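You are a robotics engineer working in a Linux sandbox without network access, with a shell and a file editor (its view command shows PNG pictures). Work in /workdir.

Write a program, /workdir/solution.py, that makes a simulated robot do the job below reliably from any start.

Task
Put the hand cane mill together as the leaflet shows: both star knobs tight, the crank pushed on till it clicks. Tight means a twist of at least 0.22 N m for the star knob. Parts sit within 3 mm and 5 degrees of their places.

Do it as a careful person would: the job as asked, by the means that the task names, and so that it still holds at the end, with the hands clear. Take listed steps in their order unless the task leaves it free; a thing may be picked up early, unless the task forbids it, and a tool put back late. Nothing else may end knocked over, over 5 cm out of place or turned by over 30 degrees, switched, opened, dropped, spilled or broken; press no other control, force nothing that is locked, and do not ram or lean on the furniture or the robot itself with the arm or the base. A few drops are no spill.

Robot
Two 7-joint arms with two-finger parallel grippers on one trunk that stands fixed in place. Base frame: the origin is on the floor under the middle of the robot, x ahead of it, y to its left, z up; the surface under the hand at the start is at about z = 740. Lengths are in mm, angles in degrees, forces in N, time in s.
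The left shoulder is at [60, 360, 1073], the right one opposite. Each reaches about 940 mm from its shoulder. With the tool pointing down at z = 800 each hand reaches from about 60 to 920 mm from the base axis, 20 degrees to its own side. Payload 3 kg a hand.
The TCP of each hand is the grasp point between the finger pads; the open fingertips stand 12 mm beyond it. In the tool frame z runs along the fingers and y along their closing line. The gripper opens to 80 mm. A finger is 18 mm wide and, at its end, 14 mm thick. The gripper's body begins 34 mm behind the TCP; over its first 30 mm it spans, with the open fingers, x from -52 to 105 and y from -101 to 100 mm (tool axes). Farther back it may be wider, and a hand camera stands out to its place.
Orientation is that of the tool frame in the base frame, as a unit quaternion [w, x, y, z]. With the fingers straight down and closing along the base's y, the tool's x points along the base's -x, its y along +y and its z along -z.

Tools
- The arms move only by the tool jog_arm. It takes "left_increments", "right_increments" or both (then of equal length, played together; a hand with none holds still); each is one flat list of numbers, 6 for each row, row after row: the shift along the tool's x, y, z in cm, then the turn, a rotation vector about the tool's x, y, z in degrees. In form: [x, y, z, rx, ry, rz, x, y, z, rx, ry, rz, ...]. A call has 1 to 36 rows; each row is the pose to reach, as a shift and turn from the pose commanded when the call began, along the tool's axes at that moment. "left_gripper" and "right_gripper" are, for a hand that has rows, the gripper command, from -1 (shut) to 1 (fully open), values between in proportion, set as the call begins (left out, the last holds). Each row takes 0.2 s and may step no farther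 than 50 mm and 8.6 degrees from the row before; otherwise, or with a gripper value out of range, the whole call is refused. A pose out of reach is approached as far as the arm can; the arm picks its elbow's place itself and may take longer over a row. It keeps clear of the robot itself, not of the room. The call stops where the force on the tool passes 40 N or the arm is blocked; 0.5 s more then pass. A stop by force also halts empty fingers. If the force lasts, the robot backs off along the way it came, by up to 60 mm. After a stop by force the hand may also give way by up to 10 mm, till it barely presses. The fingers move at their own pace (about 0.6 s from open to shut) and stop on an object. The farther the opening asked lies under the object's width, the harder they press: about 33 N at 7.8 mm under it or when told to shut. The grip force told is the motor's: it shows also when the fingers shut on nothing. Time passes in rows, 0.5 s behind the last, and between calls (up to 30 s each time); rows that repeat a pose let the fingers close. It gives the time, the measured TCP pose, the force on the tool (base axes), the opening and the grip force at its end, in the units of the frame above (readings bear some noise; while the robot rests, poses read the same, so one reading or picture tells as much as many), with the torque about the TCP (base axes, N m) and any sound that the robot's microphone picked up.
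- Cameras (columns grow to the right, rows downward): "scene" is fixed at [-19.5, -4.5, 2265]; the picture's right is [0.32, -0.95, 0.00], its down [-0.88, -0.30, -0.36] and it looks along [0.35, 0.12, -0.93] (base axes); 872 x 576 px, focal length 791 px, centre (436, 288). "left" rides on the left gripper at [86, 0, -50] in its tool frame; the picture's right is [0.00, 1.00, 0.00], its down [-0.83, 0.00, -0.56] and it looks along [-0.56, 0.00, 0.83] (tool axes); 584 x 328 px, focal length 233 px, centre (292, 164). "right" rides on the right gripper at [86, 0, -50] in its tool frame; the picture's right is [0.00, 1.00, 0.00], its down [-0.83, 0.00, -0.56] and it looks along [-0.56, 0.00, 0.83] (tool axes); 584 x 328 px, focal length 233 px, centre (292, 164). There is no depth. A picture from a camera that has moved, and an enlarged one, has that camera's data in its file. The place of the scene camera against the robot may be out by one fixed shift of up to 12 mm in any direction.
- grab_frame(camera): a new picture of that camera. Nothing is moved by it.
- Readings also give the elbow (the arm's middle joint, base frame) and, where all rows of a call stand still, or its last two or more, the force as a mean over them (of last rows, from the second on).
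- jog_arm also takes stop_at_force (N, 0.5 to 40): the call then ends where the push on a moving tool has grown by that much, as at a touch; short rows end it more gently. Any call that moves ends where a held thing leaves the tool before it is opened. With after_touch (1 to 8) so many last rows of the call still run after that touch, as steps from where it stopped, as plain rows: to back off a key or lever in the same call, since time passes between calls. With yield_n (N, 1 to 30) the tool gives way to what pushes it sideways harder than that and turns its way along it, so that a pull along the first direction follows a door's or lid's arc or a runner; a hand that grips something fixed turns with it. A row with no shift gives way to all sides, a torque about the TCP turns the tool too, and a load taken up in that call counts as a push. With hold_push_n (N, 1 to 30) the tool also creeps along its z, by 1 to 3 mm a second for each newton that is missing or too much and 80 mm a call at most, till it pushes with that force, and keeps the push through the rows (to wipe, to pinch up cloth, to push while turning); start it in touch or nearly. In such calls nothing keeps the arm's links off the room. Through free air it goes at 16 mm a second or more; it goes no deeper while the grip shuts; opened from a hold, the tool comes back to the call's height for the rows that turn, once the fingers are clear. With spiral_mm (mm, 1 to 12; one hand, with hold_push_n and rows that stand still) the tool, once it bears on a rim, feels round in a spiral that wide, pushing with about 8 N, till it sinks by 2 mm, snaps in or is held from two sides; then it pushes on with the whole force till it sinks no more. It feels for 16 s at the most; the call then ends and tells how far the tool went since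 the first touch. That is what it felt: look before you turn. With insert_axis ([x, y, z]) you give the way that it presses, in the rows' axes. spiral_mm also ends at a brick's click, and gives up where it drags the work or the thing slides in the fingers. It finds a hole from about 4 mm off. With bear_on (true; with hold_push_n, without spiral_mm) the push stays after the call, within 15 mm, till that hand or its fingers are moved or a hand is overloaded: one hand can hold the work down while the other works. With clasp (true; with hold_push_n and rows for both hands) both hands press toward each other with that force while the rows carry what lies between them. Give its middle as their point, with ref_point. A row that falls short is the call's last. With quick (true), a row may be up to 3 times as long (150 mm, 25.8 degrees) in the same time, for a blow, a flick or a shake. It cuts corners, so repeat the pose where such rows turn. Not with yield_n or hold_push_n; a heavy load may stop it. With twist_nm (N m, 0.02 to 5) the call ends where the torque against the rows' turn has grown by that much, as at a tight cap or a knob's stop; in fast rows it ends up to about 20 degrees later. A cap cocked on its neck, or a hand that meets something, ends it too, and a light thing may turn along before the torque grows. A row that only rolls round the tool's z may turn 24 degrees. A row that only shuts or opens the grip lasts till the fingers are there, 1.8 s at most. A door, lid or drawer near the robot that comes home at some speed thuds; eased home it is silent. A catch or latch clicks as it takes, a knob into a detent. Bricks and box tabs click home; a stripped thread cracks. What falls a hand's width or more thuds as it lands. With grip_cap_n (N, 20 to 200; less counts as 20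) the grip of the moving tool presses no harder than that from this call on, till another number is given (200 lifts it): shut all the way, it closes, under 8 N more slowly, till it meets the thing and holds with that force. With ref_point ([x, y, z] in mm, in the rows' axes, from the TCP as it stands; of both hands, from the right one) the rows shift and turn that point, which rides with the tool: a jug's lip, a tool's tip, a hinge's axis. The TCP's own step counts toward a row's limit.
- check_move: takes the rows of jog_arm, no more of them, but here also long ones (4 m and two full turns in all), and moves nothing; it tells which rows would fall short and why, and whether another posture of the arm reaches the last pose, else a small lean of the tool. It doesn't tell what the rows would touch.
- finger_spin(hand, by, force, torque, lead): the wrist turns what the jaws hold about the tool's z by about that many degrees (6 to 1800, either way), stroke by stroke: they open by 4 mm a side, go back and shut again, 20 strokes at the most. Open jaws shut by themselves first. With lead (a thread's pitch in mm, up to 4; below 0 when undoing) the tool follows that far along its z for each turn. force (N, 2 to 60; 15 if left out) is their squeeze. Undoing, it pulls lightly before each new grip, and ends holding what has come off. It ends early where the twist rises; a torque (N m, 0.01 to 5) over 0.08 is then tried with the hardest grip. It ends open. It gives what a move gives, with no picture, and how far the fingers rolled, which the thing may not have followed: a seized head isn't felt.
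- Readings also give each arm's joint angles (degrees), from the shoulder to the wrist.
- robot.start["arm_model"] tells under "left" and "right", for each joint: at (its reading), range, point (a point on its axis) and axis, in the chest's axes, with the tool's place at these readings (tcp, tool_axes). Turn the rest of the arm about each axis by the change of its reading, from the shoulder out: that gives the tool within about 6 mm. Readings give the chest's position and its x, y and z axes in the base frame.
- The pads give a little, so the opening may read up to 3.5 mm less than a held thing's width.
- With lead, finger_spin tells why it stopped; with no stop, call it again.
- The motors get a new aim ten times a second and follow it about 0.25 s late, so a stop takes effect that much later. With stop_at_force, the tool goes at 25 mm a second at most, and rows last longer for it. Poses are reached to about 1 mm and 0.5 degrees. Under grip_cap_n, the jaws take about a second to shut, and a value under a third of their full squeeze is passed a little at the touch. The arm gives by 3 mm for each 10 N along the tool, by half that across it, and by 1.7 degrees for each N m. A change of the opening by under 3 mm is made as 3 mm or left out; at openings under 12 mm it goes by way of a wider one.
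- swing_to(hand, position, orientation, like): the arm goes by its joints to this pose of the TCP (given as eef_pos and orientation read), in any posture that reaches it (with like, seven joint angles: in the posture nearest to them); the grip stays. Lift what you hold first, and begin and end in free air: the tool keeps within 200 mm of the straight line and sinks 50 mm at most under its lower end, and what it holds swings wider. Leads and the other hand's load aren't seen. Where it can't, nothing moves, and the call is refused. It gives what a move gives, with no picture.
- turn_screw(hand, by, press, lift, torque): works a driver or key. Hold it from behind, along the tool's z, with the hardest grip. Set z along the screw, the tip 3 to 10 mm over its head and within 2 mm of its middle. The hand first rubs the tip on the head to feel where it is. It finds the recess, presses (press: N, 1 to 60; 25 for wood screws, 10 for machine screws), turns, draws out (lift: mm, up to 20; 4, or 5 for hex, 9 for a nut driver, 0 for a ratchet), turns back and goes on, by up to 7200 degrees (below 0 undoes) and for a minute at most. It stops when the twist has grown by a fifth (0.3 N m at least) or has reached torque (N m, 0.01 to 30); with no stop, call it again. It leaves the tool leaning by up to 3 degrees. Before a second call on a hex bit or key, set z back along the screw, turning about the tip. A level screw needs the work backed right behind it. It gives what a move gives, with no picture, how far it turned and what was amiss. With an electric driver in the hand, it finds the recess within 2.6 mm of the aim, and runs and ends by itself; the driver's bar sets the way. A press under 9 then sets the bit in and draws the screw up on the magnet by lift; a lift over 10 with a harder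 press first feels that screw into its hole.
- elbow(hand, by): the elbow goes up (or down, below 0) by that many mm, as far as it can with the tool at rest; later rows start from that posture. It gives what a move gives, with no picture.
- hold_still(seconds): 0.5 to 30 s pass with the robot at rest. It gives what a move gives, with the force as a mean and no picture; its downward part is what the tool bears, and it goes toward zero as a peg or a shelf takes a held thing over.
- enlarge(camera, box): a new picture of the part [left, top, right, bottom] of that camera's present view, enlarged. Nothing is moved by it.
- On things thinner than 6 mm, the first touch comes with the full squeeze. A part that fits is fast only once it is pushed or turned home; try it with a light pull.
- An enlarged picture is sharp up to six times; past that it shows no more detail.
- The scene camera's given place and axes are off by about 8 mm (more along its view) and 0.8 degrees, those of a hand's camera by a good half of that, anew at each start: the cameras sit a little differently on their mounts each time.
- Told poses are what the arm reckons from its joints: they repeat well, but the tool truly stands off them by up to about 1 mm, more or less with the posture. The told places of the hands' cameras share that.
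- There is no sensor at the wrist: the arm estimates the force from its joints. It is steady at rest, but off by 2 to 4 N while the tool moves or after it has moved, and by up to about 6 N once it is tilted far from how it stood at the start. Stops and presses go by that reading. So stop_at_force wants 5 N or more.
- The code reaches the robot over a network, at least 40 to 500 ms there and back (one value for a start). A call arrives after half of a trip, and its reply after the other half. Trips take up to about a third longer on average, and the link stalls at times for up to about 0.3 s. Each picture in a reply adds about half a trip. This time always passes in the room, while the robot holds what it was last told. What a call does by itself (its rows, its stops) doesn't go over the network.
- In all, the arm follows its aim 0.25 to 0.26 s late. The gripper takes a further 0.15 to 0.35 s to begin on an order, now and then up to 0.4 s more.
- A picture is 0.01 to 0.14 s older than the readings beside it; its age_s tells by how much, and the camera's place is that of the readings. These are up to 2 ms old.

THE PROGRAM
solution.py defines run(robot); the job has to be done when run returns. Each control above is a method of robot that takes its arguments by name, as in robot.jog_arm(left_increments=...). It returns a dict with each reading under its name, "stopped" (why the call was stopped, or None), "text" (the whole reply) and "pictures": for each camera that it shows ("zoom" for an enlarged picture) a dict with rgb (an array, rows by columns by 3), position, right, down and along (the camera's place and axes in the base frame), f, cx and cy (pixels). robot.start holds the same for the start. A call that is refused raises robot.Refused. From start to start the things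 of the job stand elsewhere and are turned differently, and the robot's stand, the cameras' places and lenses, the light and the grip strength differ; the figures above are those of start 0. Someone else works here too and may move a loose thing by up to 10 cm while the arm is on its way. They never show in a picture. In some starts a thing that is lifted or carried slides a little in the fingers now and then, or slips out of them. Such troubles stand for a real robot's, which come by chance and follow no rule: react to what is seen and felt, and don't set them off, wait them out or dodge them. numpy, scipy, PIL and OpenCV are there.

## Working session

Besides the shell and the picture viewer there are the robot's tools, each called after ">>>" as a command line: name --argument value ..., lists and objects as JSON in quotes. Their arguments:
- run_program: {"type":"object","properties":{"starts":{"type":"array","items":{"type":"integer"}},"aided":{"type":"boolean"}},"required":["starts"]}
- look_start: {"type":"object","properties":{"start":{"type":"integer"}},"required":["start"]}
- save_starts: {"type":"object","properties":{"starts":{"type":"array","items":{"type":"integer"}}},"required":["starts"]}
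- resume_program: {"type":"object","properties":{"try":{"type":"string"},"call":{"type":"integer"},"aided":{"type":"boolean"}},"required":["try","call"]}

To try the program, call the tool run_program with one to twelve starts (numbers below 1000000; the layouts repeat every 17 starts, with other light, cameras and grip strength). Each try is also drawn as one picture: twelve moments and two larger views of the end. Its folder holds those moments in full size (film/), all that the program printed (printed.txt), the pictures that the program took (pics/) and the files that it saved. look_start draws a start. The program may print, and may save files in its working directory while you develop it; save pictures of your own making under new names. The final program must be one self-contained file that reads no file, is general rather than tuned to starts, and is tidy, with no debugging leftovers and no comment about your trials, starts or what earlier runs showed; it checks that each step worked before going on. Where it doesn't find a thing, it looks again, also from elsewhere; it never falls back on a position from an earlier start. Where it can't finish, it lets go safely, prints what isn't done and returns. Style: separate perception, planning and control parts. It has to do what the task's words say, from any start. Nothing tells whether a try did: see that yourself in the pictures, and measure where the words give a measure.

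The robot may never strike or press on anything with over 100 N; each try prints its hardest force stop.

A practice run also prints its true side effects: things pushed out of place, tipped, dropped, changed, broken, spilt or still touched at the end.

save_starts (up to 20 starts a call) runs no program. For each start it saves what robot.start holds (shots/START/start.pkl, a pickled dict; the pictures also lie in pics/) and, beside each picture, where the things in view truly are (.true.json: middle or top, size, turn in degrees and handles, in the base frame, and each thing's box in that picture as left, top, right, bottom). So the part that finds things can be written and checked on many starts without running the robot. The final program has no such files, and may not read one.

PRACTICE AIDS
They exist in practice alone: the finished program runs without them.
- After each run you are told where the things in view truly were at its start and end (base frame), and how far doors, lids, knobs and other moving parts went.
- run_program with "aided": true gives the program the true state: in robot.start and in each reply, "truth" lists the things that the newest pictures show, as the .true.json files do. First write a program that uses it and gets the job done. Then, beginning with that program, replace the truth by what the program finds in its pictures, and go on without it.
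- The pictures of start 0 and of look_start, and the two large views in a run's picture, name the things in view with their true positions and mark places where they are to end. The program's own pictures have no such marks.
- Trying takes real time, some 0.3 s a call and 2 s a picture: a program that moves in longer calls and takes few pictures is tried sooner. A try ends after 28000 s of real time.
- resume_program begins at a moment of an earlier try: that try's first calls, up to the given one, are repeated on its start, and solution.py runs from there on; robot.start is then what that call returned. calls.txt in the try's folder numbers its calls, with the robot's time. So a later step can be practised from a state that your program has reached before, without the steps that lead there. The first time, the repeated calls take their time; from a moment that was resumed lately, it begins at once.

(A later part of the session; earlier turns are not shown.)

```bash
cd /workdir && cat src/40_steps.py src/45_plan.py
```

```text
# =============================================================================
# Planning
# =============================================================================


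class Setback(Exception):
    """Something did not go as planned; the step may be tried again."""


class Mislaid(Setback):
    """A part is not where it was taken to be."""

    def __init__(self, thing, how):
        super().__init__(f"the {thing.kind.name} {how}")
        self.thing = thing


@dataclass(frozen=True, eq=False)
class Seat:
    """A part's place in the axes of its base, the offsets from it at which the hand stops to look
    on the way in, and how far the part may slide home by itself where the hand can't follow."""
    kind: Kind
    pose: np.ndarray
    stations: tuple
    slide: float = 0.0
    base: Kind = FRAME

    def entries(self, scene):
        """The poses in which the part can be put in."""
        pose = scene.fitted(self.base).pose @ self.pose
        return [pose, pose @ DOWN] if self.kind is CRANK else self.kind.twins(pose)

    def homes(self, scene):
        """The poses in which the part may end: a knob stops at any angle, and the crank swings down."""
        pose = scene.fitted(self.base).pose @ self.pose
        if self.kind is CRANK:
            return [pose @ turn(y=90 + angle) for angle in sorted(range(-30, 31, 2), key=abs)]
        if self.kind.period < 180:
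            return [pose @ turn(z=angle) for angle in range(0, int(self.kind.period), 4)]
        return [pose]


def lowered(kind, pose, heights, base=FRAME):
    return Seat(kind, pose, tuple((0, 0, height - pose[2, 3]) for height in heights), base=base)


def in_slots(kind, level, entry, slide):
    """On its way down a slot, a part uses the play to keep off the ends of the rollers."""
    return [Seat(kind, shift(0, side * UPRIGHT, level) @ turn(z=90),
                 ((0, 0, ABOVE_ALL - level), (0, 0, entry - level), (0, 0.6 * side * (kind is not BUFFER), -1)), slide)
            for side in SIDES]


LOWER_AXIS, UPPER_AXIS = 72.0, 121.0
ABOVE_ALL = STUD_TOP + 22
THREAD_TOP = 172.6
LEAFLET_STEPS = [
    [lowered(PAN, shift(z=PLATE) @ turn(z=90), (ABOVE_ALL, 24, PLATE - 1))],
    [lowered(SIEVE, shift(z=PAN_LEDGE), (ABOVE_ALL, 30, PAN_LEDGE - 1), base=PAN)],
    in_slots(LOW_BLOCK, LOWER_AXIS - 18, POST_TOP + 4, 80),
    [lowered(SHORT_ROLLER, shift(z=LOWER_AXIS), (ABOVE_ALL + 20, LOWER_AXIS + 28, LOWER_AXIS - 1))],
    in_slots(TALL_BLOCK, LOWER_AXIS, POST_TOP + 4, 30),
    [lowered(LONG_ROLLER, shift(z=UPPER_AXIS), (ABOVE_ALL + 20, UPPER_AXIS + 28, UPPER_AXIS - 1))],
    in_slots(PINNED_BLOCK, UPPER_AXIS, POST_TOP + 4, 22),
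    in_slots(BUFFER, UPPER_AXIS + 18, UPPER_AXIS + 35, 6),
    [lowered(BRIDGE, shift(z=POST_TOP) @ turn(z=90), (ABOVE_ALL, STUD_TOP + 4, POST_TOP - 1))],
    [lowered(KNOB, shift(side * STUD, side * UPRIGHT, POST_TOP + 10), (ABOVE_ALL, STUD_TOP + 4, THREAD_TOP - 1.5))
     for side in SIDES],
    [Seat(COVER, shift(0, POCKET - 1.3, PLATE) @ turn(z=-90), ((0, 8, 200), (0, 8, 40), (0, 0, 13), (0, 0, -1)))],
    [Seat(CRANK, shift(0, 21 - LONG_SHAFT, UPPER_AXIS), ((0, -48, 0), (0, -26, 0), (0, -11, 0)))],
]


@dataclass(frozen=True, eq=False)
class Grip:
    """The tool's pose in a part's axes, the width between the pads, and by how much that may turn out otherwise."""
    pose: np.ndarray
    width: float
    play: float = 0.0


def from_above(width, point, headings, offsets=(0,)):
    return [Grip(shift(*point) @ turn(z=angle) @ DOWN @ shift(x=offset), width) for angle in headings for offset in offsets]


def about_pads(pads, angle, tilt):
    """The tool's pose with the middle of its pads at a point, at some heading and tilt about the closing line."""
    return shift(*pads) @ turn(z=angle) @ DOWN @ turn(y=tilt) @ shift(z=-5)


def all_round(width, points, headings, play=0.0):
    """Grips from every side about a closing line."""
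    return [Grip(about_pads(point, angle, tilt), width, play)
            for point, angle, tilt in itertools.product(points, headings, range(-180, 180, 6))]


def block_moving_grips(height):
    deep, shallow = (6.8, height - 6.8), (height - 0.5,)
    return (all_round(25, itertools.product([0], (-9, 0, 9), deep), [90])
            + all_round(38, itertools.product((-10, 10), [0], deep), [0], 1)
            + all_round(25, itertools.product([0], (-15, 15), shallow), [90], 3)
            + all_round(38, itertools.product((-15, -6, 6, 15), [0], shallow), [0], 3))


def rough_grips(thing):
    """Grips at any heading over a small part's middle; the part may turn as the fingers shut."""
    corners = apply(thing.pose, thing.kind.shape.corners)
    pads = (*thing.middle[:2], corners[:, 2].max() - 6.5)
    tools = [about_pads(pads, angle, tilt) for angle in range(0, 360, 15) for tilt in range(-45, 46, 15)]
    grips = [Grip(inverse(thing.pose) @ tool, 2 * abs((corners - pads) @ tool[:3, 1]).max(), ROUGH) for tool in tools]
    return [grip for grip in grips if grip.width < 72]


ROUGH = 30.0

# The grips with which a part can be put into its seat.
FITTING_GRIPS = {
    PAN: from_above(2.5, (0, 53.75, 26.5), [0, 180]),
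    SIEVE: from_above(4.8, (0, 0, 17.5), [0], (4.3, 2, 6.6)),
    LOW_BLOCK: from_above(25, (0, 0, 20.8), [90], (-10, 10)),
    TALL_BLOCK: from_above(25, (0, 0, 50), [90], (-10, 10)),
    PINNED_BLOCK: from_above(25, (0, 0, 20.8), [90], (-8, 8)),
    SHORT_ROLLER: from_above(43.6, (0, 4, 3), [-90]),
    LONG_ROLLER: from_above(43.6, (0, 4, 3), [-90]),
    BUFFER: from_above(22, (0, 0, 18), [0]),
    BRIDGE: from_above(58, (0, 0, 13.5), [0]),
    KNOB: from_above(32.5, (0, 0, 24), [90]),
    COVER: from_above(72, (-7, 0, 145), [0]),
    CRANK: [Grip(side @ shift(0, -7, 8) @ turn(x=21) @ turn(z=-90) @ DOWN, 24) for side in (turn(), DOWN)],
}

# Further grips, with which a part can be moved to a better place on the table.
MOVING_GRIPS = {
    PAN: all_round(2.5, [(0, 53.75, 22)], [0, 180]) + all_round(2.5, [(41.75, 0, 15)], [90, -90]),
    SIEVE: all_round(4.8, [(0, 0, 14)], [0]),
    LOW_BLOCK: block_moving_grips(17.8),
    TALL_BLOCK: block_moving_grips(49),
    PINNED_BLOCK: block_moving_grips(17.8) + all_round(8, [(0, 0, 27)], range(0, 180, 30), 4),
    SHORT_ROLLER: all_round(43.6, [(0, 12, 0)], [90, -90]),
    LONG_ROLLER: all_round(43.6, [(0, 12, 0)], [90, -90]),
    BUFFER: all_round(22, [(0, 0, 11)], [0]),
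    BRIDGE: all_round(58, [(0, 0, 10.5)], [0]),
    KNOB: all_round(32.5, [(0, 0, 20)], [90]) + all_round(36, [(0, 0, 17), (0, 0, 21)], [0], 3),
    COVER: (all_round(72, [(0, 0, 133), (0, 0, 10)], [0, 180])
            + all_round(32, itertools.product([0], (-30, 30), (133, 10)), [90, -90], 2)),
    CRANK: all_round(7, [(55, -20, 0)], [0, 180]) + all_round(22.8, [(88.7, -42, 0)], [90, -90], 3),
}


class Linkage:
    """The joints of one arm."""

    def __init__(self, start, hand):
        model = start["arm_model"][hand]
        chest = pose_from_axes(start["chest position"], start["chest axes"])
        self.zero = np.array(model["at"])
        self.low, self.high = np.transpose(model["range"])
        self.points = apply(chest, model["point"])
        self.axes = unit(np.array(model["axis"]) @ chest[:3, :3].T)
        self.tool = chest @ pose_from_axes(model["tcp"], model["tool_axes"])
        self.shoulder = self.points[0]

    def forward(self, joints):
        """The tool's pose, and a point on each joint's axis and its direction."""
        pose, points, axes = np.eye(4), [], []
        for point, axis, angle in zip(self.points, self.axes, joints - self.zero):
            points.append(apply(pose, point))
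            axes.append(pose[:3, :3] @ axis)
            joint = turn(*axis * angle)
            joint[:3, 3] = point - apply(joint, point)
            pose = pose @ joint
        return pose @ self.tool, np.array(points), np.array(axes)

    def bearing(self, pose):
        """Direction and distance of a pose from the shoulder, seen from above."""
        x, y, _ = pose[:3, 3] - self.shoulder
        return np.degrees(np.arctan2(y, x)), np.hypot(x, y)

    def stretch(self, tool):
        return np.linalg.norm(apply(tool, (0, 0, -207)) - self.shoulder)

    def strain(self, goal):
        """The cost of a pose for the arm: high near the ends of its joints, infinite out of reach or at the trunk."""
        joints = self.posture(goal)
        if joints is None or self.bearing(goal)[1] < 220 or self.bearing(np.diag([1, -1, 1, 1]) @ goal)[1] < 270:
            return np.inf
        shares = (2 * joints - self.low - self.high) / (self.high - self.low)
        return 10 * (shares ** 10).sum() + 20 * shares[2] ** 2

    def posture(self, goal):
        """Joint angles, with the elbow up, that bring the tool to a pose; None if there are none."""
        if self.stretch(goal) > 810:
            return None
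        joints = np.array([self.bearing(goal)[0] * self.axes[0, 2], 15, 0, 110, 0, 55, 0])
        roll = heading(inverse(self.forward(joints)[0]) @ goal) * np.sign(self.axes[6] @ self.tool[:3, 2])
        middle = (self.low[6] + self.high[6]) / 2
        joints[6] = (roll - middle + 180) % 360 - 180 + middle
        freedom = np.array([1, 1, 0.3, 1, 1, 1, 1])
        for _ in range(25):
            joints = np.clip(joints, self.low + 6, self.high - 6)
            tool, points, axes = self.forward(joints)
            rotation = cv2.Rodrigues(goal[:3, :3] @ tool[:3, :3].T)[0].ravel()
            error = np.r_[(goal[:3, 3] - tool[:3, 3]) / 300, rotation]
            if np.linalg.norm(error) < 0.005:
                return joints
            jacobian = np.vstack([np.cross(axes, tool[:3, 3] - points).T / 300, axes.T]) * freedom
            step = freedom * (jacobian.T @ np.linalg.solve(jacobian @ jacobian.T + 1e-3 * np.eye(6), error))
            joints = joints + np.degrees(step / max(1, abs(step).max() / 0.5))
        return None

    def solid(self, joints):
        """A generous shape of the arm."""
        points = self.forward(joints)[1][[0, 3, 5, 6]]
        links = zip([self.shoulder - (0, 0, 330), *points], points)
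        return Shape([Piece(np.vstack([a + 115 * BALL, b + 115 * BALL])) for a, b in links]), np.eye(4)

    def wrist_room(self, tool, solids):
        """The least gap between the wrist or the forearm and the table or some solids."""
        _, points, axes = self.forward(self.posture(tool))
        wrist, forearm = points[5], points[3] - points[5]
        balls = wrist + np.array([70 * axes[5], -70 * axes[5], *np.outer((0, 0.2, 0.4), forearm)])
        gaps = [shape.cloud.query(apply(inverse(pose), balls))[0].min() for shape, pose in solids]
        return min([balls[:, 2].min() - TABLE, *gaps]) - 58

    def within_reach(self, pose):
        """A pose, drawn towards the shoulder as far as the stretched arm needs."""
        inward = unit((self.shoulder - pose[:3, 3]) * (1, 1, 0))
        drawn = (shift(*inward * length) @ pose for length in range(0, 200, 5))
        return next((near for near in drawn if self.stretch(near) < 740 or self.posture(shift(*-5 * inward) @ near) is not None), pose)

    def aloft(self, pose):
        """A pose with the tool straight down, high over a given one and near enough to swing freely."""
        angle, distance = self.bearing(pose)
        place = apply(shift(*self.shoulder[:2]) @ turn(z=angle), (np.clip(distance, 330, 560), 0, TABLE + 340))
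        poses = {spin: shift(*place) @ turn(z=heading(pose @ turn(z=90)) - 90 + spin) @ DOWN for spin in (0, -40, 40)}
        return poses[min(poses, key=lambda spin: self.strain(poses[spin]) + abs(spin) / 20)]

    def way_across(self, joints, start, goal):
        """Poses from start to goal on an arc about the shoulder, turning the way that the wrist can."""
        final = self.posture(goal)
        if final is None:
            raise Setback("the place is out of the arm's reach")

        def closing(pose):
            return heading(pose @ turn(z=90))

        headings = np.unwrap([closing(self.forward(between)[0]) for between in np.linspace(joints, final, 9)], period=360)
        spin = closing(goal) - closing(start)
        spin += 360 * np.round((headings[-1] - headings[0] - spin) / 360)
        first, last = (np.array([*self.bearing(pose), pose[2, 3]]) for pose in (start, goal))
        count = int(max(apart(start, goal)[0] / 36, abs(spin) / 7.5)) + 1
        way = []
        for share in np.linspace(0, 1, count + 1):
            angle, distance, height = first + share * (last - first)
            pose = turn(z=spin * share) @ blend(start, turn(z=-spin) @ goal, share)
            pose[:3, 3] = apply(shift(*self.shoulder[:2]) @ turn(z=angle), (distance, 0, height))
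            way.append(pose)
        return way


def at_height(pose, height):
    return shift(z=height - pose[2, 3]) @ pose


def lean(tool):
    """The angle of the tool from straight down."""
    return np.degrees(np.arccos(np.clip(-tool[2, 2], -1, 1)))


def route(linkage, joints, start, goal, carried, solids):
    """A way up, across and down on which the carried shapes, given in the tool's axes, pass over everything."""
    def clear(pose):
        return all(room(shape, pose @ within, solids, 20) >= 20 for shape, within in carried)

    across = linkage.way_across(joints, start, goal)
    lowest = max(min(start[2, 3], goal[2, 3]), TABLE + 60 + 4 * max(lean(start), lean(goal)))
    for height in lowest + np.arange(0, 450, 20):
        way = [linkage.within_reach(at_height(pose, max(height, pose[2, 3]))) for pose in across]
        if all(clear(pose) for pose in way):
            return [way[0], *way, way[-1], goal]
    raise Setback("there is no free way")


TIGHT = 1.5
HOVER = 65.0


def workable(tool, opening):
    """Whether the hand can come straight down to a pose as far as the table is concerned."""
    return (lean(tool) < 62 and abs(tool[2, 1]) < 0.3
            and HAND_BODY.bottom(tool) > TABLE + 3 and fingers_shape(opening).bottom(tool) > TABLE + 0.8)


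def crowding(opening, tool, solids):
    """The cost of bringing the hand straight down to a pose; infinite where it would touch something."""
    least = 12.0
    for height in (0, 12, 30, 60):
        least = room(hand_shape(opening), shift(z=height) @ tool, solids, least) if least >= TIGHT else 0
    return 24 / least if least >= TIGHT else np.inf


def release_height(seat, tool, opening, solids, gap=TIGHT):
    """How far over a seat the hand has to stop; infinite if that is more than the part may slide."""
    free = (height for height in np.arange(0, seat.slide + 1, 1.5)
            if room(hand_shape(opening), shift(z=height) @ tool, solids, TIGHT) >= gap)
    return next(free, np.inf)


def openings(grip):
    return [round(np.clip(grip.width + spare, 13, 80)) for spare in (14, 7)]


def awkwardness(pose, grip):
    return grip.play + lean(pose @ grip.pose) / 8


def nearest_rest(thing):
    return max(thing.kind.rests, key=lambda rest: max(twin[2, :3] @ rest[2, :3] for twin in thing.kind.twins(thing.pose)))


def more_upright(thing):
    """The resting poses in which a thing is clearly more upright than it is now."""
    uprightness = max(twin[2, 2] for twin in thing.kind.twins(thing.pose))
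    return [rest for rest in thing.kind.rests if rest[2, 2] > uprightness + (0.01 if uprightness > 0.7 else 0.5)]


def landings(kind, rest, grip):
    """The poses at the table's origin in which a hand with this grip can let go of a part so that it
    settles as in a resting pose, each with the angle by which it has to tip for that."""
    found = []
    for twin in kind.twins(rest):
        tool = twin @ grip.pose
        if abs(tool[2, 1]) < 0.1 and lean(tool) < 80:
            for slant in (0, -3, 3, -6, 6, -9, 9, -12, 12, -15, 15, -18, 18):
                pose = shift(z=TABLE) @ kind.shape.grounded(tool @ turn(y=slant) @ inverse(grip.pose))
                if workable(pose @ grip.pose, openings(grip)[0]):
                    found.append((pose, abs(slant)))
                    break
    return found


@dataclass
class Hold:
    """A way for the hand to be at a part: the part's pose, the opening of the free fingers, and the cost."""
    pose: np.ndarray
    opening: float
    cost: float


@dataclass
class Transfer:
    """Which hand takes a thing how, and where it lets go: in a seat, or else on the table."""
    thing: Thing
    hand: str
    grip: Grip
    take: Hold
    leave: Hold
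    seat: Seat = None

    @property
    def cost(self):
        return self.take.cost + self.leave.cost


def cheapest(options):
    return min((option for option in options if option and np.isfinite(option.cost)), key=lambda option: option.cost, default=None)


class Planner:
    """Chooses hands, grips and places from what is known of the scene."""

    def __init__(self, scene, linkages):
        self.scene = scene
        self.linkages = linkages
        self.tried = []

    def strain(self, hand, tool, lift=HOVER):
        linkage = self.linkages[hand]
        return sum(linkage.strain(shift(z=height) @ tool) for height in (0, lift))

    def staleness(self, hand, tool):
        """The cost of reaching again for a place from which no part has come away for good."""
        count = sum(other == hand and in_place(tool, [earlier]) for other, earlier in self.tried[-12:])
        return 2 * count if count < 4 else np.inf

    def vantages(self, hand, thing):
        """Up to three poses on different sides from which a hand's camera shows most of a thing, the best first."""
        solids, rated = self.scene.solids(thing), []
        for angle in range(0, 360, 30):
            for height in (110, 170, 230):
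                tool = shift(*thing.middle) @ turn(z=angle) @ shift(56 - 0.6 * height, 0, height) @ DOWN
                if (np.isfinite(strain := self.strain(hand, tool)) and self.linkages[hand].wrist_room(tool, solids) > 20
                        and room(hand_shape(80), tool, self.scene.solids() + self.scene.strangers, 22) >= 22):
                    merit = share_in_sight(apply(tool, (86, 0, -50)), thing, solids) - strain / 100 - height / 2000
                    rated.append((merit, tool))
                    break
        chosen = []
        for _, tool in sorted(rated, key=lambda entry: -entry[0]):
            if all(apart(tool, other)[1] > 80 for other in chosen):
                chosen.append(tool)
        return chosen[:3]

    def table_hold(self, hand, poses, grip, solids):
        """The best way to take a grip on a part, or let go of it, at one of some poses."""
        wide, narrow = openings(grip)
        options = []
        for pose in poses:
            tool = pose @ grip.pose
            if (workable(tool, wide) and np.isfinite(strain := self.strain(hand, tool))
                    and self.linkages[hand].wrist_room(tool, solids) > 3):
                cost, opening = crowding(wide, tool, solids), wide
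                if cost > 4:
                    cost, opening = min((cost, wide), (crowding(narrow, tool, solids) + 2, narrow))
                doubt = 12 - room(hand_shape(wide), tool, self.scene.strangers)
                cost += strain + doubt / 3 + awkwardness(pose, grip) + self.staleness(hand, tool)
                options.append(Hold(pose, opening, cost))
        return cheapest(options)

    def is_open(self, seat, solids):
        """Whether none of the loose things among some solids lies in a seat or on the way into it."""
        loose = [thing.solid for thing in self.scene.things if thing.loose and any(thing.pose is pose for _, pose in solids)]
        base = self.scene.fitted(seat.base).pose
        way = np.linspace(seat.stations[0], seat.stations[-1], 10)
        return all(room(seat.kind.shape, base @ shift(*offset) @ seat.pose, loose, 0) > -1 for offset in way)

    def seat_hold(self, hand, seat, grip, solids):
        """The best way to let go of a part in its seat, or as near over it as the hand can get."""
        opening = openings(grip)[1]
        options = []
        for pose in seat.entries(self.scene) * self.is_open(seat, solids):
            tool = pose @ grip.pose
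            if lean(tool) < 45 and np.isfinite(strain := self.strain(hand, tool, seat.stations[0][2])):
                options.append(Hold(pose, opening, strain + release_height(seat, tool, opening, solids) / 10))
        return cheapest(options)

    def fitters(self, seat, solids):
        return [hand for hand in self.linkages if any(self.seat_hold(hand, seat, grip, solids) for grip in FITTING_GRIPS[seat.kind])]

    def fitting(self, thing, seat, solids):
        """The best way to bring a part from the table to a seat with one grip."""
        options = []
        for hand, grip in itertools.product(self.linkages, FITTING_GRIPS[thing.kind]):
            take = self.table_hold(hand, thing.kind.twins(thing.pose), grip, solids)
            leave = take and self.seat_hold(hand, seat, grip, solids)
            options.append(leave and Transfer(thing, hand, grip, take, leave, seat))
        return cheapest(options)

    def free_spots(self, thing, hands, most=8):
        """Open places on the table within easy reach of some hands."""
        spots = np.array(list(itertools.product(range(300, 800, 30), range(-600, 630, 30), [TABLE])))
        usable = self.scene.table.clearance(spots) < -max(110, 40 + thing.kind.shape.radius)
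        for hand in hands:
            usable &= abs(np.linalg.norm((spots - self.linkages[hand].shoulder)[:, :2], axis=1) - 560) < 170
        spots = spots[usable]
        taken = np.vstack([apply(pose, shape.wires[::3]) for shape, pose in self.scene.solids() + self.scene.strangers])
        free = cKDTree(taken[:, :2]).query(spots[:, :2])[0]
        merit = np.minimum(free, 125 + thing.kind.shape.radius / 2) - 0.05 * np.linalg.norm(spots - thing.middle, axis=1)
        return spots[np.argsort(-merit)[:most]]

    def takes(self, thing, rest, grips, solids, most=6):
        """The best few ways for any hand to take a thing so that it can be left in a resting pose."""
        kind, poses = thing.kind, thing.kind.twins(thing.pose)
        efforts = {}
        for grip in grips:
            usable = [pose for pose in poses if workable(pose @ grip.pose, openings(grip)[0])]
            if usable and (slants := [slant for _, slant in landings(kind, rest, grip)]):
                efforts[grip] = min(slants) / 3, min(awkwardness(pose, grip) for pose in usable)
        found = []
        for grip in sorted(efforts, key=lambda grip: sum(efforts[grip])):
            if len(found) >= most and sum(efforts[grip]) + 3 > found[0][0]:
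                break
            if room(hand_shape(openings(grip)[0]), grip.pose, [(kind.shape, np.eye(4))], 2) > 0.5:
                for hand in self.linkages:
                    if hold := self.table_hold(hand, poses, grip, solids):
                        found.append((hold.cost + efforts[grip][0], hold, hand, grip))
                found.sort(key=lambda entry: entry[0])
        return [entry[1:] for entry in found[:most]]

    def shifts(self, thing, rest, grips, fitters):
        """Ways to leave a part in the open, each with the pose in which it comes to rest there."""
        kind, solids = thing.kind, self.scene.solids(thing)
        for take, hand, grip in self.takes(thing, rest, grips, solids):
            for spot in self.free_spots(thing, [hand] if hand in fitters else [hand, *fitters[:1]]):
                options = []
                for angle, (landing, slant) in itertools.product(range(0, 360, 30), landings(kind, rest, grip)):
                    place = shift(*spot[:2]) @ turn(z=angle) @ shift(*-apply(rest, kind.shape.middle)[:2])
                    if room(kind.shape, place @ landing, solids, 20) >= 20:
                        if leave := self.table_hold(hand, [place @ landing], grip, solids):
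                            leave.cost += slant / 3 + apart(leave.pose, take.pose)[1] / 90
                            options.append((Transfer(thing, hand, grip, take, leave), place @ shift(z=TABLE) @ rest))
                yield from sorted(options, key=lambda option: option[0].cost)[:6]

    def is_handy(self, thing, seat, solids):
        """Whether a part lies so that it is easy to fit, or else to set more upright."""
        kind = thing.kind
        if transfer := self.fitting(thing, seat, solids):
            return transfer.take.cost < 8
        return any(self.takes(thing, rest, MOVING_GRIPS[kind], solids, 1) for rest in more_upright(thing))

    def moving(self, thing, seat=None, roughly=False):
        """A way to put a part down in the open; if a seat is given, so that it is nearer to being fitted."""
        kind, solids = thing.kind, self.scene.solids(thing)
        fitters = self.fitters(seat, solids) if seat else []
        grips = rough_grips(thing) if roughly else FITTING_GRIPS[kind] + MOVING_GRIPS[kind]
        as_it_lies = kind.shape.grounded(shift(*-thing.pose[:3, 3]) @ thing.pose) if roughly else nearest_rest(thing)
        if not seat:
            return next(self.shifts(thing, as_it_lies, grips, fitters), [None])[0]
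        for rest in [as_it_lies] if roughly else [*more_upright(thing), as_it_lies]:
            first = None
            for transfer, settled in itertools.islice(self.shifts(thing, rest, grips, fitters), 30 * bool(fitters)):
                if self.is_handy(Thing(kind, settled), seat, solids):
                    return transfer
                first = first or transfer
            if first and rest is not as_it_lies:
                return first
        return None

    def clearing(self, thing, seat):
        """A way to move the loose part that is most in the hand's way, at a thing or at its seat."""
        seat_free = self.fitters(seat, self.scene.solids(thing))
        if not seat_free and not self.fitters(seat, [other.solid for other in self.scene.things if not other.loose]):
            raise Setback(f"no hand can get at the place of the {thing.kind.name}")
        place = thing.middle if seat_free else seat.entries(self.scene)[0][:3, 3]

        def distance(other):
            return np.linalg.norm((apply(other.pose, other.kind.shape.wires) - place)[:, :2], axis=1).min()

        others = [other for other in self.scene.things if other.loose and other is not thing and distance(other) < 125]
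        others.sort(key=lambda other: distance(other) / (other.middle[2] - TABLE))
        return next(filter(None, (self.moving(other, roughly=roughly) for roughly in (False, True) for other in others)), None)

    def next_transfer(self, seats):
        """What to do next towards filling some seats of one kind."""
        things = self.scene.loose(seats[0].kind)
        if not things:
            raise Setback(f"no {seats[0].kind.name} is to be seen")
        direct = {(thing, seat): self.fitting(thing, seat, self.scene.solids(thing)) for thing in things for seat in seats}

        def cost(pair):
            return direct[pair].cost if direct[pair] else 50

        pairings = [list(zip(some, order)) for some in itertools.permutations(things) for order in itertools.permutations(seats)]
        pair = min(min(pairings, key=lambda pairing: sum(map(cost, pairing))), key=cost)
        transfer = direct[pair] or self.moving(*pair) or self.clearing(*pair) or self.moving(*pair, roughly=True)
        if not transfer:
            raise Mislaid(pair[0], "lies where no hand can get at it")
        self.tried.append((transfer.hand, transfer.take.pose @ transfer.grip.pose))
        return transfer
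```

```bash
cd /workdir && cat src/60_arm.py src/70_job.py
```

```text
# =============================================================================
# Control
# =============================================================================

TOUCH = 8.0
SHUT = 0.4


class Arm:
    """One arm with its gripper and camera. It keeps track of its pose and of what it holds."""

    def __init__(self, robot, hand):
        self.robot = robot
        self.hand = hand
        self.linkage = Linkage(robot.start, hand)
        self.camera = Camera(robot, hand)
        self.reply = robot.start
        self.pose = self.measured
        self.lens = inverse(self.pose) @ View(robot.start["pictures"][hand]).told
        self.held = None
        self.within = np.eye(4)
        outward = np.sign(self.linkage.shoulder[1])
        self.rest = shift(*self.linkage.shoulder + (40, 330 * outward, 60)) @ turn(z=60 * outward) @ DOWN

    def reading(self, name):
        return np.array(self.reply[f"{self.hand}_{name}"])

    @property
    def measured(self):
        pose = shift(*self.reading("eef_pos"))
        pose[:3, :3] = Rotation.from_quat(np.roll(self.reading("orientation"), -1)).as_matrix()
        return pose

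    @property
    def joints(self):
        return self.reading("joint angles")

    @property
    def opening(self):
        return round(float(self.reading("grip_width")), 1)

    @property
    def solids(self):
        return [self.linkage.solid(self.joints), (hand_shape(round(self.opening)), self.pose)]

    def call(self, control, **arguments):
        try:
            self.reply = getattr(self.robot, control)(**arguments)
        except self.robot.Refused as refusal:
            raise Setback(f"the {self.hand} arm refused a move: {refusal}") from refusal
        self.pose = self.measured
        if self.held:
            self.held.pose = self.pose @ self.within
            if self.opening <= SHUT:
                thing, self.held = self.held, None
                raise Mislaid(thing, "slipped out of the fingers")
        return self.reply["stopped"] or ""

    def heard(self, *sounds):
        return any(sound in (self.reply.get("heard") or "") for sound in sounds)

    def is_at(self, pose, distance, angle):
        return np.less(apart(self.pose, pose), (distance, angle)).all()

    def jog(self, poses, stride=40.0, opening=None, **options):
        """Takes the tool through some poses and tells why it was stopped, if it was."""
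        rows = []
        for start, end in zip([self.pose, *poses], poses):
            count = int(max(np.divide(apart(start, end), (stride, 8)))) + 1
            rows += [blend(start, end, (k + 1) / count) for k in range(count)]
        if opening is not None:
            options[f"{self.hand}_gripper"] = opening / 40 - 1
        batch = list(itertools.takewhile(lambda row: apart(self.pose, row)[1] < 170, rows[:36]))
        increments = np.array([unscrew(inverse(self.pose) @ row) for row in batch]) * [0.1, 0.1, 0.1, 1, 1, 1]
        stopped = self.call("jog_arm", **{f"{self.hand}_increments": increments.ravel().tolist()}, **options)
        if stopped or len(batch) == len(rows) or not self.is_at(batch[-1], 30, 6):
            return stopped
        return self.jog(rows[len(batch):], stride * 1.1, **options)

    def move(self, poses, stride=40.0, opening=None):
        """A move through free air."""
        stopped = self.jog(poses, stride, opening)
        if stopped or not self.is_at(poses[-1], 6, 3):
            raise Setback(f"the {self.hand} hand did not arrive: {stopped or 'out of reach'}")

    def feel(self, poses, stride=5.0, force=TOUCH):
        """A slow move that ends at a touch. Tells how far short of its end it stayed."""
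        stopped = self.jog(poses, stride, stop_at_force=force)
        short = apart(self.pose, poses[-1])[0]
        return short if stopped or short > 5 else 0.0

    def aim(self, pose, axis):
        """Brings the held part to a pose, most exactly across the axis along which it is to go on."""
        self.feel([pose @ inverse(self.within)] * 2)
        for _ in range(4):
            error = (pose - self.held.pose)[:3, 3]
            error -= axis * (error @ axis)
            if np.linalg.norm(error) < 0.45:
                return
            self.feel([shift(*error) @ self.pose])

    def slide(self, point, axis, stride, force=TOUCH):
        """Moves the held part along an axis till it is level with a point. Tells how much of the way is left."""
        self.feel([shift(*axis * self.way_left(point, axis)) @ self.pose], stride, force)
        return self.way_left(point, axis)

    def way_left(self, point, axis):
        return (point - self.held.pose[:3, 3]) @ axis

    def spiral(self, axis, radius):
        """Feels round for the opening on whose rim the held part bears."""
        self.jog([self.pose] * 3, hold_push_n=TOUCH, spiral_mm=radius, insert_axis=(axis @ self.pose[:3, :3]).tolist())

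    def swing(self, pose):
        """A move by the joints high over the table, which leaves the arm in an easy posture.
        Where the robot finds no such way, the hand first goes a part of it on an arc."""
        orientation = np.roll(Rotation.from_matrix(pose[:3, :3]).as_quat(), 1)
        for _ in range(8):
            try:
                return self.call("swing_to", hand=self.hand, position=pose[:3, 3].tolist(),
                                 orientation=orientation.tolist(), like=self.linkage.posture(pose).tolist())
            except Setback:
                self.move(self.linkage.way_across(self.joints, self.pose, pose)[:10])
                self.raise_elbow()

    def raise_elbow(self):
        if abs(self.joints[2]) > 25:
            self.call("elbow", hand=self.hand, by=300)

    def grasp(self, thing, grip):
        """Shuts the fingers and tells whether they hold something of the expected width."""
        soft = thing.kind is BUFFER
        self.jog([self.pose], opening=0, grip_cap_n=20 if soft else 200)
        if max(grip.width - grip.play - (10 if soft else 4.5), SHUT) < self.opening < grip.width + grip.play + 3:
            x, _, z = (inverse(self.pose) @ thing.pose @ grip.pose)[:3, 3]
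            self.held, self.within = thing, shift(x, 0, z) @ inverse(grip.pose)
        return self.held is not None

    def lift(self):
        self.move([shift(z=height) @ self.pose for height in (6, HOVER)], 15)

    def spin(self, twist):
        """Turns a knob down its thread. Tells why that was stopped, if it was."""
        self.held = None
        return self.call("finger_spin", hand=self.hand, by=1800, force=15, torque=twist, lead=PITCH)

    def release(self, opening):
        self.held = None
        self.jog([self.pose], opening=opening)

    def look(self, spot=None, radius=None):
        """A view of the hand's camera and, where that helps, an enlarged one round a spot."""
        view = self.camera.view()
        self.pose = view.told @ inverse(self.lens)
        if self.held:
            self.held.pose = self.pose @ self.within
        view.blockers = [(fingers_shape(self.opening), self.pose)]
        close = view if spot is None else self.camera.close_up(view, spot, radius)
        return [view] if close is view else [view, close]


# =============================================================================
# Job
# =============================================================================

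ATTEMPTS = 30
TWIST = 0.3


class Job:
    def __init__(self, robot):
        self.arms = {hand: Arm(robot, hand) for hand in ("left", "right")}
        self.scene = Scene(robot)
        self.planner = Planner(self.scene, {hand: arm.linkage for hand, arm in self.arms.items()})
        self.filled = {}
        self.fastened = set()
        self.transfer = None

    def arm_solids(self):
        return [solid for arm in self.arms.values() for solid in arm.solids]

    # Getting about

    def travel(self, arm, goal, opening=None):
        for other in self.arms.values():
            if other is not arm:
                self.park(other)
        if arm.is_at(arm.rest, 20, 10):
            arm.swing(arm.linkage.aloft(goal))
        self.carry(arm, goal, opening)
        arm.raise_elbow()

    def carry(self, arm, goal, opening=None):
        carried = [(hand_shape(round(opening or arm.opening)), np.eye(4))]
        if arm.held:
            carried.append((arm.held.kind.shape, arm.within))
        way = route(arm.linkage, arm.joints, arm.pose, goal, carried, self.scene.solids(arm.held) + self.scene.strangers)
        arm.move(way, opening=opening)

    def park(self, arm):
        if not arm.is_at(arm.rest, 20, 10):
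            self.carry(arm, arm.linkage.aloft(arm.pose))
            arm.swing(arm.rest)

    def park_both(self):
        for arm in self.arms.values():
            self.park(arm)

    # Finding things

    def prepare(self):
        for _ in range(3):
            self.park_both()
            self.scene.take_stock(self.arm_solids())
            if self.scene.frame and all(self.calibrate(arm) for arm in self.arms.values()):
                return
        raise Setback("the mill's frame is not to be seen")

    def calibrate(self, arm):
        """Finds the error of a hand's camera by looking at the frame from three sides."""
        frame, views = self.scene.frame, []
        facing = arm.linkage.bearing(frame.pose)[0]
        for angle, opening in ((-80, 70), (0, 40), (80, 16)):
            self.travel(arm, shift(*frame.pose[:3, 3]) @ turn(z=facing + angle) @ shift(-30, 0, 225) @ DOWN, opening)
            views += arm.look()
        correction, pose = calibrate(views, search(views[1:2], FRAME, frame.pose, 40, 6).pose)
        seen = rated(views, FRAME, pose)
        if seen.convinces:
            arm.camera.correction = correction
            arm.camera.clarity = np.clip(arm.camera.clarity * seen.score / SHARP_MATCH, 0.6, 1)
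            self.scene.align(pose)
        return seen.convinces

    def walk_round(self, thing):
        """Wide and close views of a hand camera from several sides of where a thing may be, the freest last."""
        arms = sorted(self.arms.values(), key=lambda arm: arm.linkage.bearing(thing.pose)[1] / arm.camera.clarity ** 2)
        arm, poses = max(((arm, self.planner.vantages(arm.hand, thing)) for arm in arms), key=lambda pair: len(pair[1]))
        looks = []
        for pose in reversed(poses):
            with suppress(Setback):
                self.travel(arm, pose, 80)
                looks.append(arm.look(thing.middle, thing.kind.shape.radius + 25))
        return [look[0] for look in looks], [look[-1] for look in looks]

    def examine(self, thing):
        """Works out how a part lies, given about where it is. Tells whether it is there."""
        homes = [seat.homes(self.scene)[0] for seat in self.open_seats() if seat.kind is thing.kind]
        guesses = [thing.pose, *(home for home in homes if apart(home, thing.pose)[0] < 40)]
        _, views = self.walk_round(thing)
        self.scene.forget(thing)
        return bool(views) and self.scene.identify(views, thing.kind, thing.spot, guesses)

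    def hunt(self, kind):
        """Looks for a missing part with the hand cameras, first where it was last and then all over the table."""
        def supposed(spot):
            return Thing(kind, shift(*spot - kind.patch[0]), doubtful=True)

        last = self.scene.last_seen.get(kind, self.scene.frame.middle)[:2]
        grid = itertools.product((450, 720), (-450, -150, 150, 450))
        for place in [last, *sorted(grid, key=lambda point: np.linalg.norm(point - last))]:
            views, _ = self.walk_round(supposed(np.r_[place, TABLE + 20]))
            if views and any(self.examine(supposed(spot)) for spot in self.scene.leads(views, kind)):
                return
        raise Setback(f"a {kind.name} is nowhere to be seen")

    def account_for(self, kind):
        """Brings the scene up to date, till it is known how all parts of a kind lie."""
        self.scene.refresh(self.arm_solids())
        if any(self.scene.missing([part]) for part in FITTING_GRIPS):
            self.park_both()
            self.scene.refresh(self.arm_solids())
        for thing in self.scene.loose(kind):
            if thing.doubtful:
                self.examine(thing)
        if self.scene.missing([kind]):
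            self.park_both()
            self.scene.refresh(self.arm_solids())
        for _ in self.scene.missing(family_of(kind)):
            if self.scene.missing([kind]):
                self.hunt(kind)

    # Handling parts

    def take(self, arm, transfer):
        """Takes hold of a part; tells whether it lay as the plan took it to."""
        thing, grip, hold = transfer.thing, transfer.grip, transfer.take
        thing.pose = hold.pose
        self.travel(arm, shift(z=HOVER) @ hold.pose @ grip.pose, hold.opening)
        views = arm.look(thing.middle, thing.kind.shape.radius + 12)
        seen = self.scene.inspect(views, thing)
        if not (seen.convinces or seen.score > FAIR_MATCH and in_place(seen.pose, [thing.pose])):
            raise Mislaid(thing, "is no longer as it was")
        if seen.kind is not thing.kind or apart(seen.pose, thing.pose)[1] > 45:
            self.examine(thing)
            return False
        thing.pose = hold.pose = seen.pose
        tool = thing.pose @ grip.pose
        for other in self.scene.things:
            if other.loose and other is not thing and room(hand_shape(hold.opening), tool, [other.solid], 12) < 12:
                self.scene.touch_up(views[:1], other)
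        if np.isinf(crowding(hold.opening, tool, self.scene.solids(thing))):
            return False
        if arm.feel([shift(z=HOVER) @ tool, tool]) > 2 or not arm.grasp(thing, grip):
            arm.release(hold.opening)
            raise Mislaid(thing, "was not where the fingers reached for it")
        return True

    def sight(self, arm):
        """Measures how the held part sits in the fingers. Gives the views, or none if they don't show it."""
        thing = arm.held
        views = arm.look(thing.middle, thing.kind.shape.radius + 8)
        seen = held_pose(views, thing, arm.pose, arm.opening, self.scene.solids(thing))
        if seen.score < FAIR_MATCH:
            return []
        thing.pose, arm.within = seen.pose, inverse(arm.pose) @ seen.pose
        return views

    def put_down(self, arm, grip, hold):
        thing, tool = arm.held, hold.pose @ grip.pose
        self.travel(arm, shift(z=45) @ tool)
        seen = self.sight(arm) and grip.play < ROUGH
        if seen and workable(true := hold.pose @ inverse(arm.within), hold.opening):
            tool = true
        arm.feel([shift(z=30) @ tool, shift(z=-1) @ tool], 3)
        arm.release(hold.opening)
        thing.doubtful = not seen or hold.pose[2, 2] < 0.999 or not in_place(thing.pose, [hold.pose])
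        thing.pose = hold.pose
        arm.move([shift(z=HOVER) @ tool], 20)

    def guide(self, arm, start, end):
        """Moves the held part straight from one pose to another, feeling for the way where it catches."""
        axis = unit((end - start)[:3, 3])
        arm.aim(start, axis)
        for radius in (3, 5, None):
            left = arm.slide(end[:3, 3], axis, 5 if apart(start, end)[0] > 30 else 2.5)
            if left < 3:
                return
            if radius:
                arm.spiral(axis, radius)
        raise Setback(f"the {arm.held.kind.name} stuck {left:.0f} mm short of where it was to go")

    def bring_home(self, arm, transfer, way_out):
        """Takes the held part from station to station into its seat, and notes the way out."""
        base, seat, thing = self.scene.fitted(transfer.seat.base), transfer.seat, transfer.thing
        place = inverse(base.pose) @ transfer.leave.pose
        arm.lift()
        self.travel(arm, base.pose @ shift(*seat.stations[0]) @ place @ inverse(arm.within))
        for here, there in zip(seat.stations, seat.stations[1:]):
            way_out.insert(0, arm.pose)
            views = self.sight(arm)
            tool, solids = transfer.leave.pose @ inverse(arm.within), self.scene.solids(thing)
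            if not views or np.isinf(release_height(seat, tool, transfer.leave.opening, solids, gap=-0.5)):
                raise Setback(f"the {thing.kind.name} does not sit in the fingers as it should")
            if there is seat.stations[-1] and seat.slide:
                there = (*there[:2], min(release_height(seat, tool, transfer.leave.opening, solids), seat.slide) or -1)
            origin = self.scene.remeasure(views, base)
            self.guide(arm, origin @ shift(*here) @ place, origin @ shift(*there) @ place)

    def screw_on(self, arm):
        """Spins the held knob down its stud till it is tight."""
        knob = arm.held
        if "torque" not in next(filter(None, (arm.spin(TWIST) for _ in range(5))), ""):
            raise Mislaid(knob, "did not come tight")

    def push_on(self, arm):
        """Pushes the held crank on till it snaps, then draws the roller back to the middle of its play."""
        home = self.transfer.leave.pose
        axis = home[:3, 1]
        for force in (30, 36):
            arm.slide(home[:3, 3] + 28 * axis, axis, 1.5, force)
            if arm.heard("snap", "click"):
                arm.feel([shift(*-2 * axis) @ arm.pose] * 3)
                if not arm.heard("pop"):
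                    return
        raise Setback("the crank did not click")

    def insert(self, arm, transfer):
        """Fits the held part. A knob that already sits on its stud is only turned."""
        seat, thing, way_out = transfer.seat, transfer.thing, []
        try:
            if thing.kind is not KNOB or np.linalg.norm((thing.pose - transfer.leave.pose)[:2, 3]) > 3:
                self.bring_home(arm, transfer, way_out)
            if fasten := {KNOB: self.screw_on, CRANK: self.push_on}.get(thing.kind):
                fasten(arm)
                self.fastened.add(seat)
        except Setback:
            if arm.held and way_out:
                arm.feel(way_out, force=25)
            raise
        arm.release(transfer.leave.opening)
        thing.pose = seat.homes(self.scene)[0]
        rise = max(TABLE + ABOVE_ALL + 25 - arm.pose[2, 3], 40)
        arm.move([arm.pose @ shift(z=-5), arm.pose @ shift(z=-rise)], 15)
        self.check(arm, seat, thing)

    def check(self, arm, seat, thing):
        """Looks whether a part is in its seat, if need be from other sides."""
        for pose in [None, *self.planner.vantages(arm.hand, thing)]:
            if pose is not None:
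                self.travel(arm, pose, 80)
            views = arm.look(thing.middle, thing.kind.shape.radius + 8)
            if self.scene.confirm(views, thing, seat.homes(self.scene)):
                return self.fill(seat, thing)
        raise Mislaid(thing, "is not to be seen in its place")

    def fill(self, seat, thing):
        thing.loose, self.filled[seat] = False, thing
        if thing.kind not in (PAN, KNOB, CRANK):
            thing.pose = seat.homes(self.scene)[0]

    # The steps

    def open_seats(self):
        """The empty seats of the first step that is not done."""
        return next(filter(None, ([seat for seat in step if seat not in self.filled] for step in LEAFLET_STEPS)), [])

    def advance(self, seats):
        """Does the next thing towards filling some seats."""
        kind = seats[0].kind
        self.account_for(kind)
        for seat, thing in itertools.product(seats, self.scene.loose(kind)):
            if any(in_place(twin, seat.homes(self.scene)) for twin in kind.twins(thing.pose)):
                if seat in self.fastened or kind not in (KNOB, CRANK):
                    return self.fill(seat, thing)
        self.transfer = transfer = self.planner.next_transfer(seats)
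        arm = self.arms[transfer.hand]
        if transfer.thing.doubtful:
            self.examine(transfer.thing)
        elif not self.take(arm, transfer):
            return
        elif transfer.seat:
            self.insert(arm, transfer)
        else:
            arm.lift()
            self.put_down(arm, transfer.grip, transfer.leave)

    def recover(self):
        """Puts back what a hand still holds, and gets the arms out of the way."""
        for arm in self.arms.values():
            if arm.held:
                self.put_down(arm, self.transfer.grip, self.transfer.take)
        self.park_both()

    def do_step(self, step):
        setback = None
        for _ in range(ATTEMPTS):
            try:
                if setback:
                    self.recover()
                self.advance(self.open_seats())
                setback = None
            except Setback as latest:
                setback = latest
                if isinstance(setback, Mislaid):
                    self.scene.forget(setback.thing)
            if all(seat in self.filled for seat in step):
                return
        raise setback or Setback(f"the {step[0].kind.name} could not be brought to hand")

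    def assemble(self):
        self.prepare()
        while step := self.open_seats():
            self.do_step(step)

    def stand_clear(self):
        """Sets down whatever is still held and takes the hands away."""
        try:
            self.recover()
        except Setback:
            for arm in self.arms.values():
                with suppress(Setback):
                    if arm.held:
                        arm.feel([at_height(arm.pose, TABLE)])
                        arm.release(min(arm.opening + 12, 80))
                    arm.jog([at_height(arm.pose, TABLE + 340)], 15)


def run(robot):
    job = Job(robot)
    try:
        job.assemble()
    except Setback as setback:
        print(f"Stopped: {setback}.")
    finally:
        job.stand_clear()
        undone = [seat.kind.name for step in LEAFLET_STEPS for seat in step if seat not in job.filled]
        print(f"Not fitted: {', '.join(undone)}." if undone else "The mill is put together.")
```

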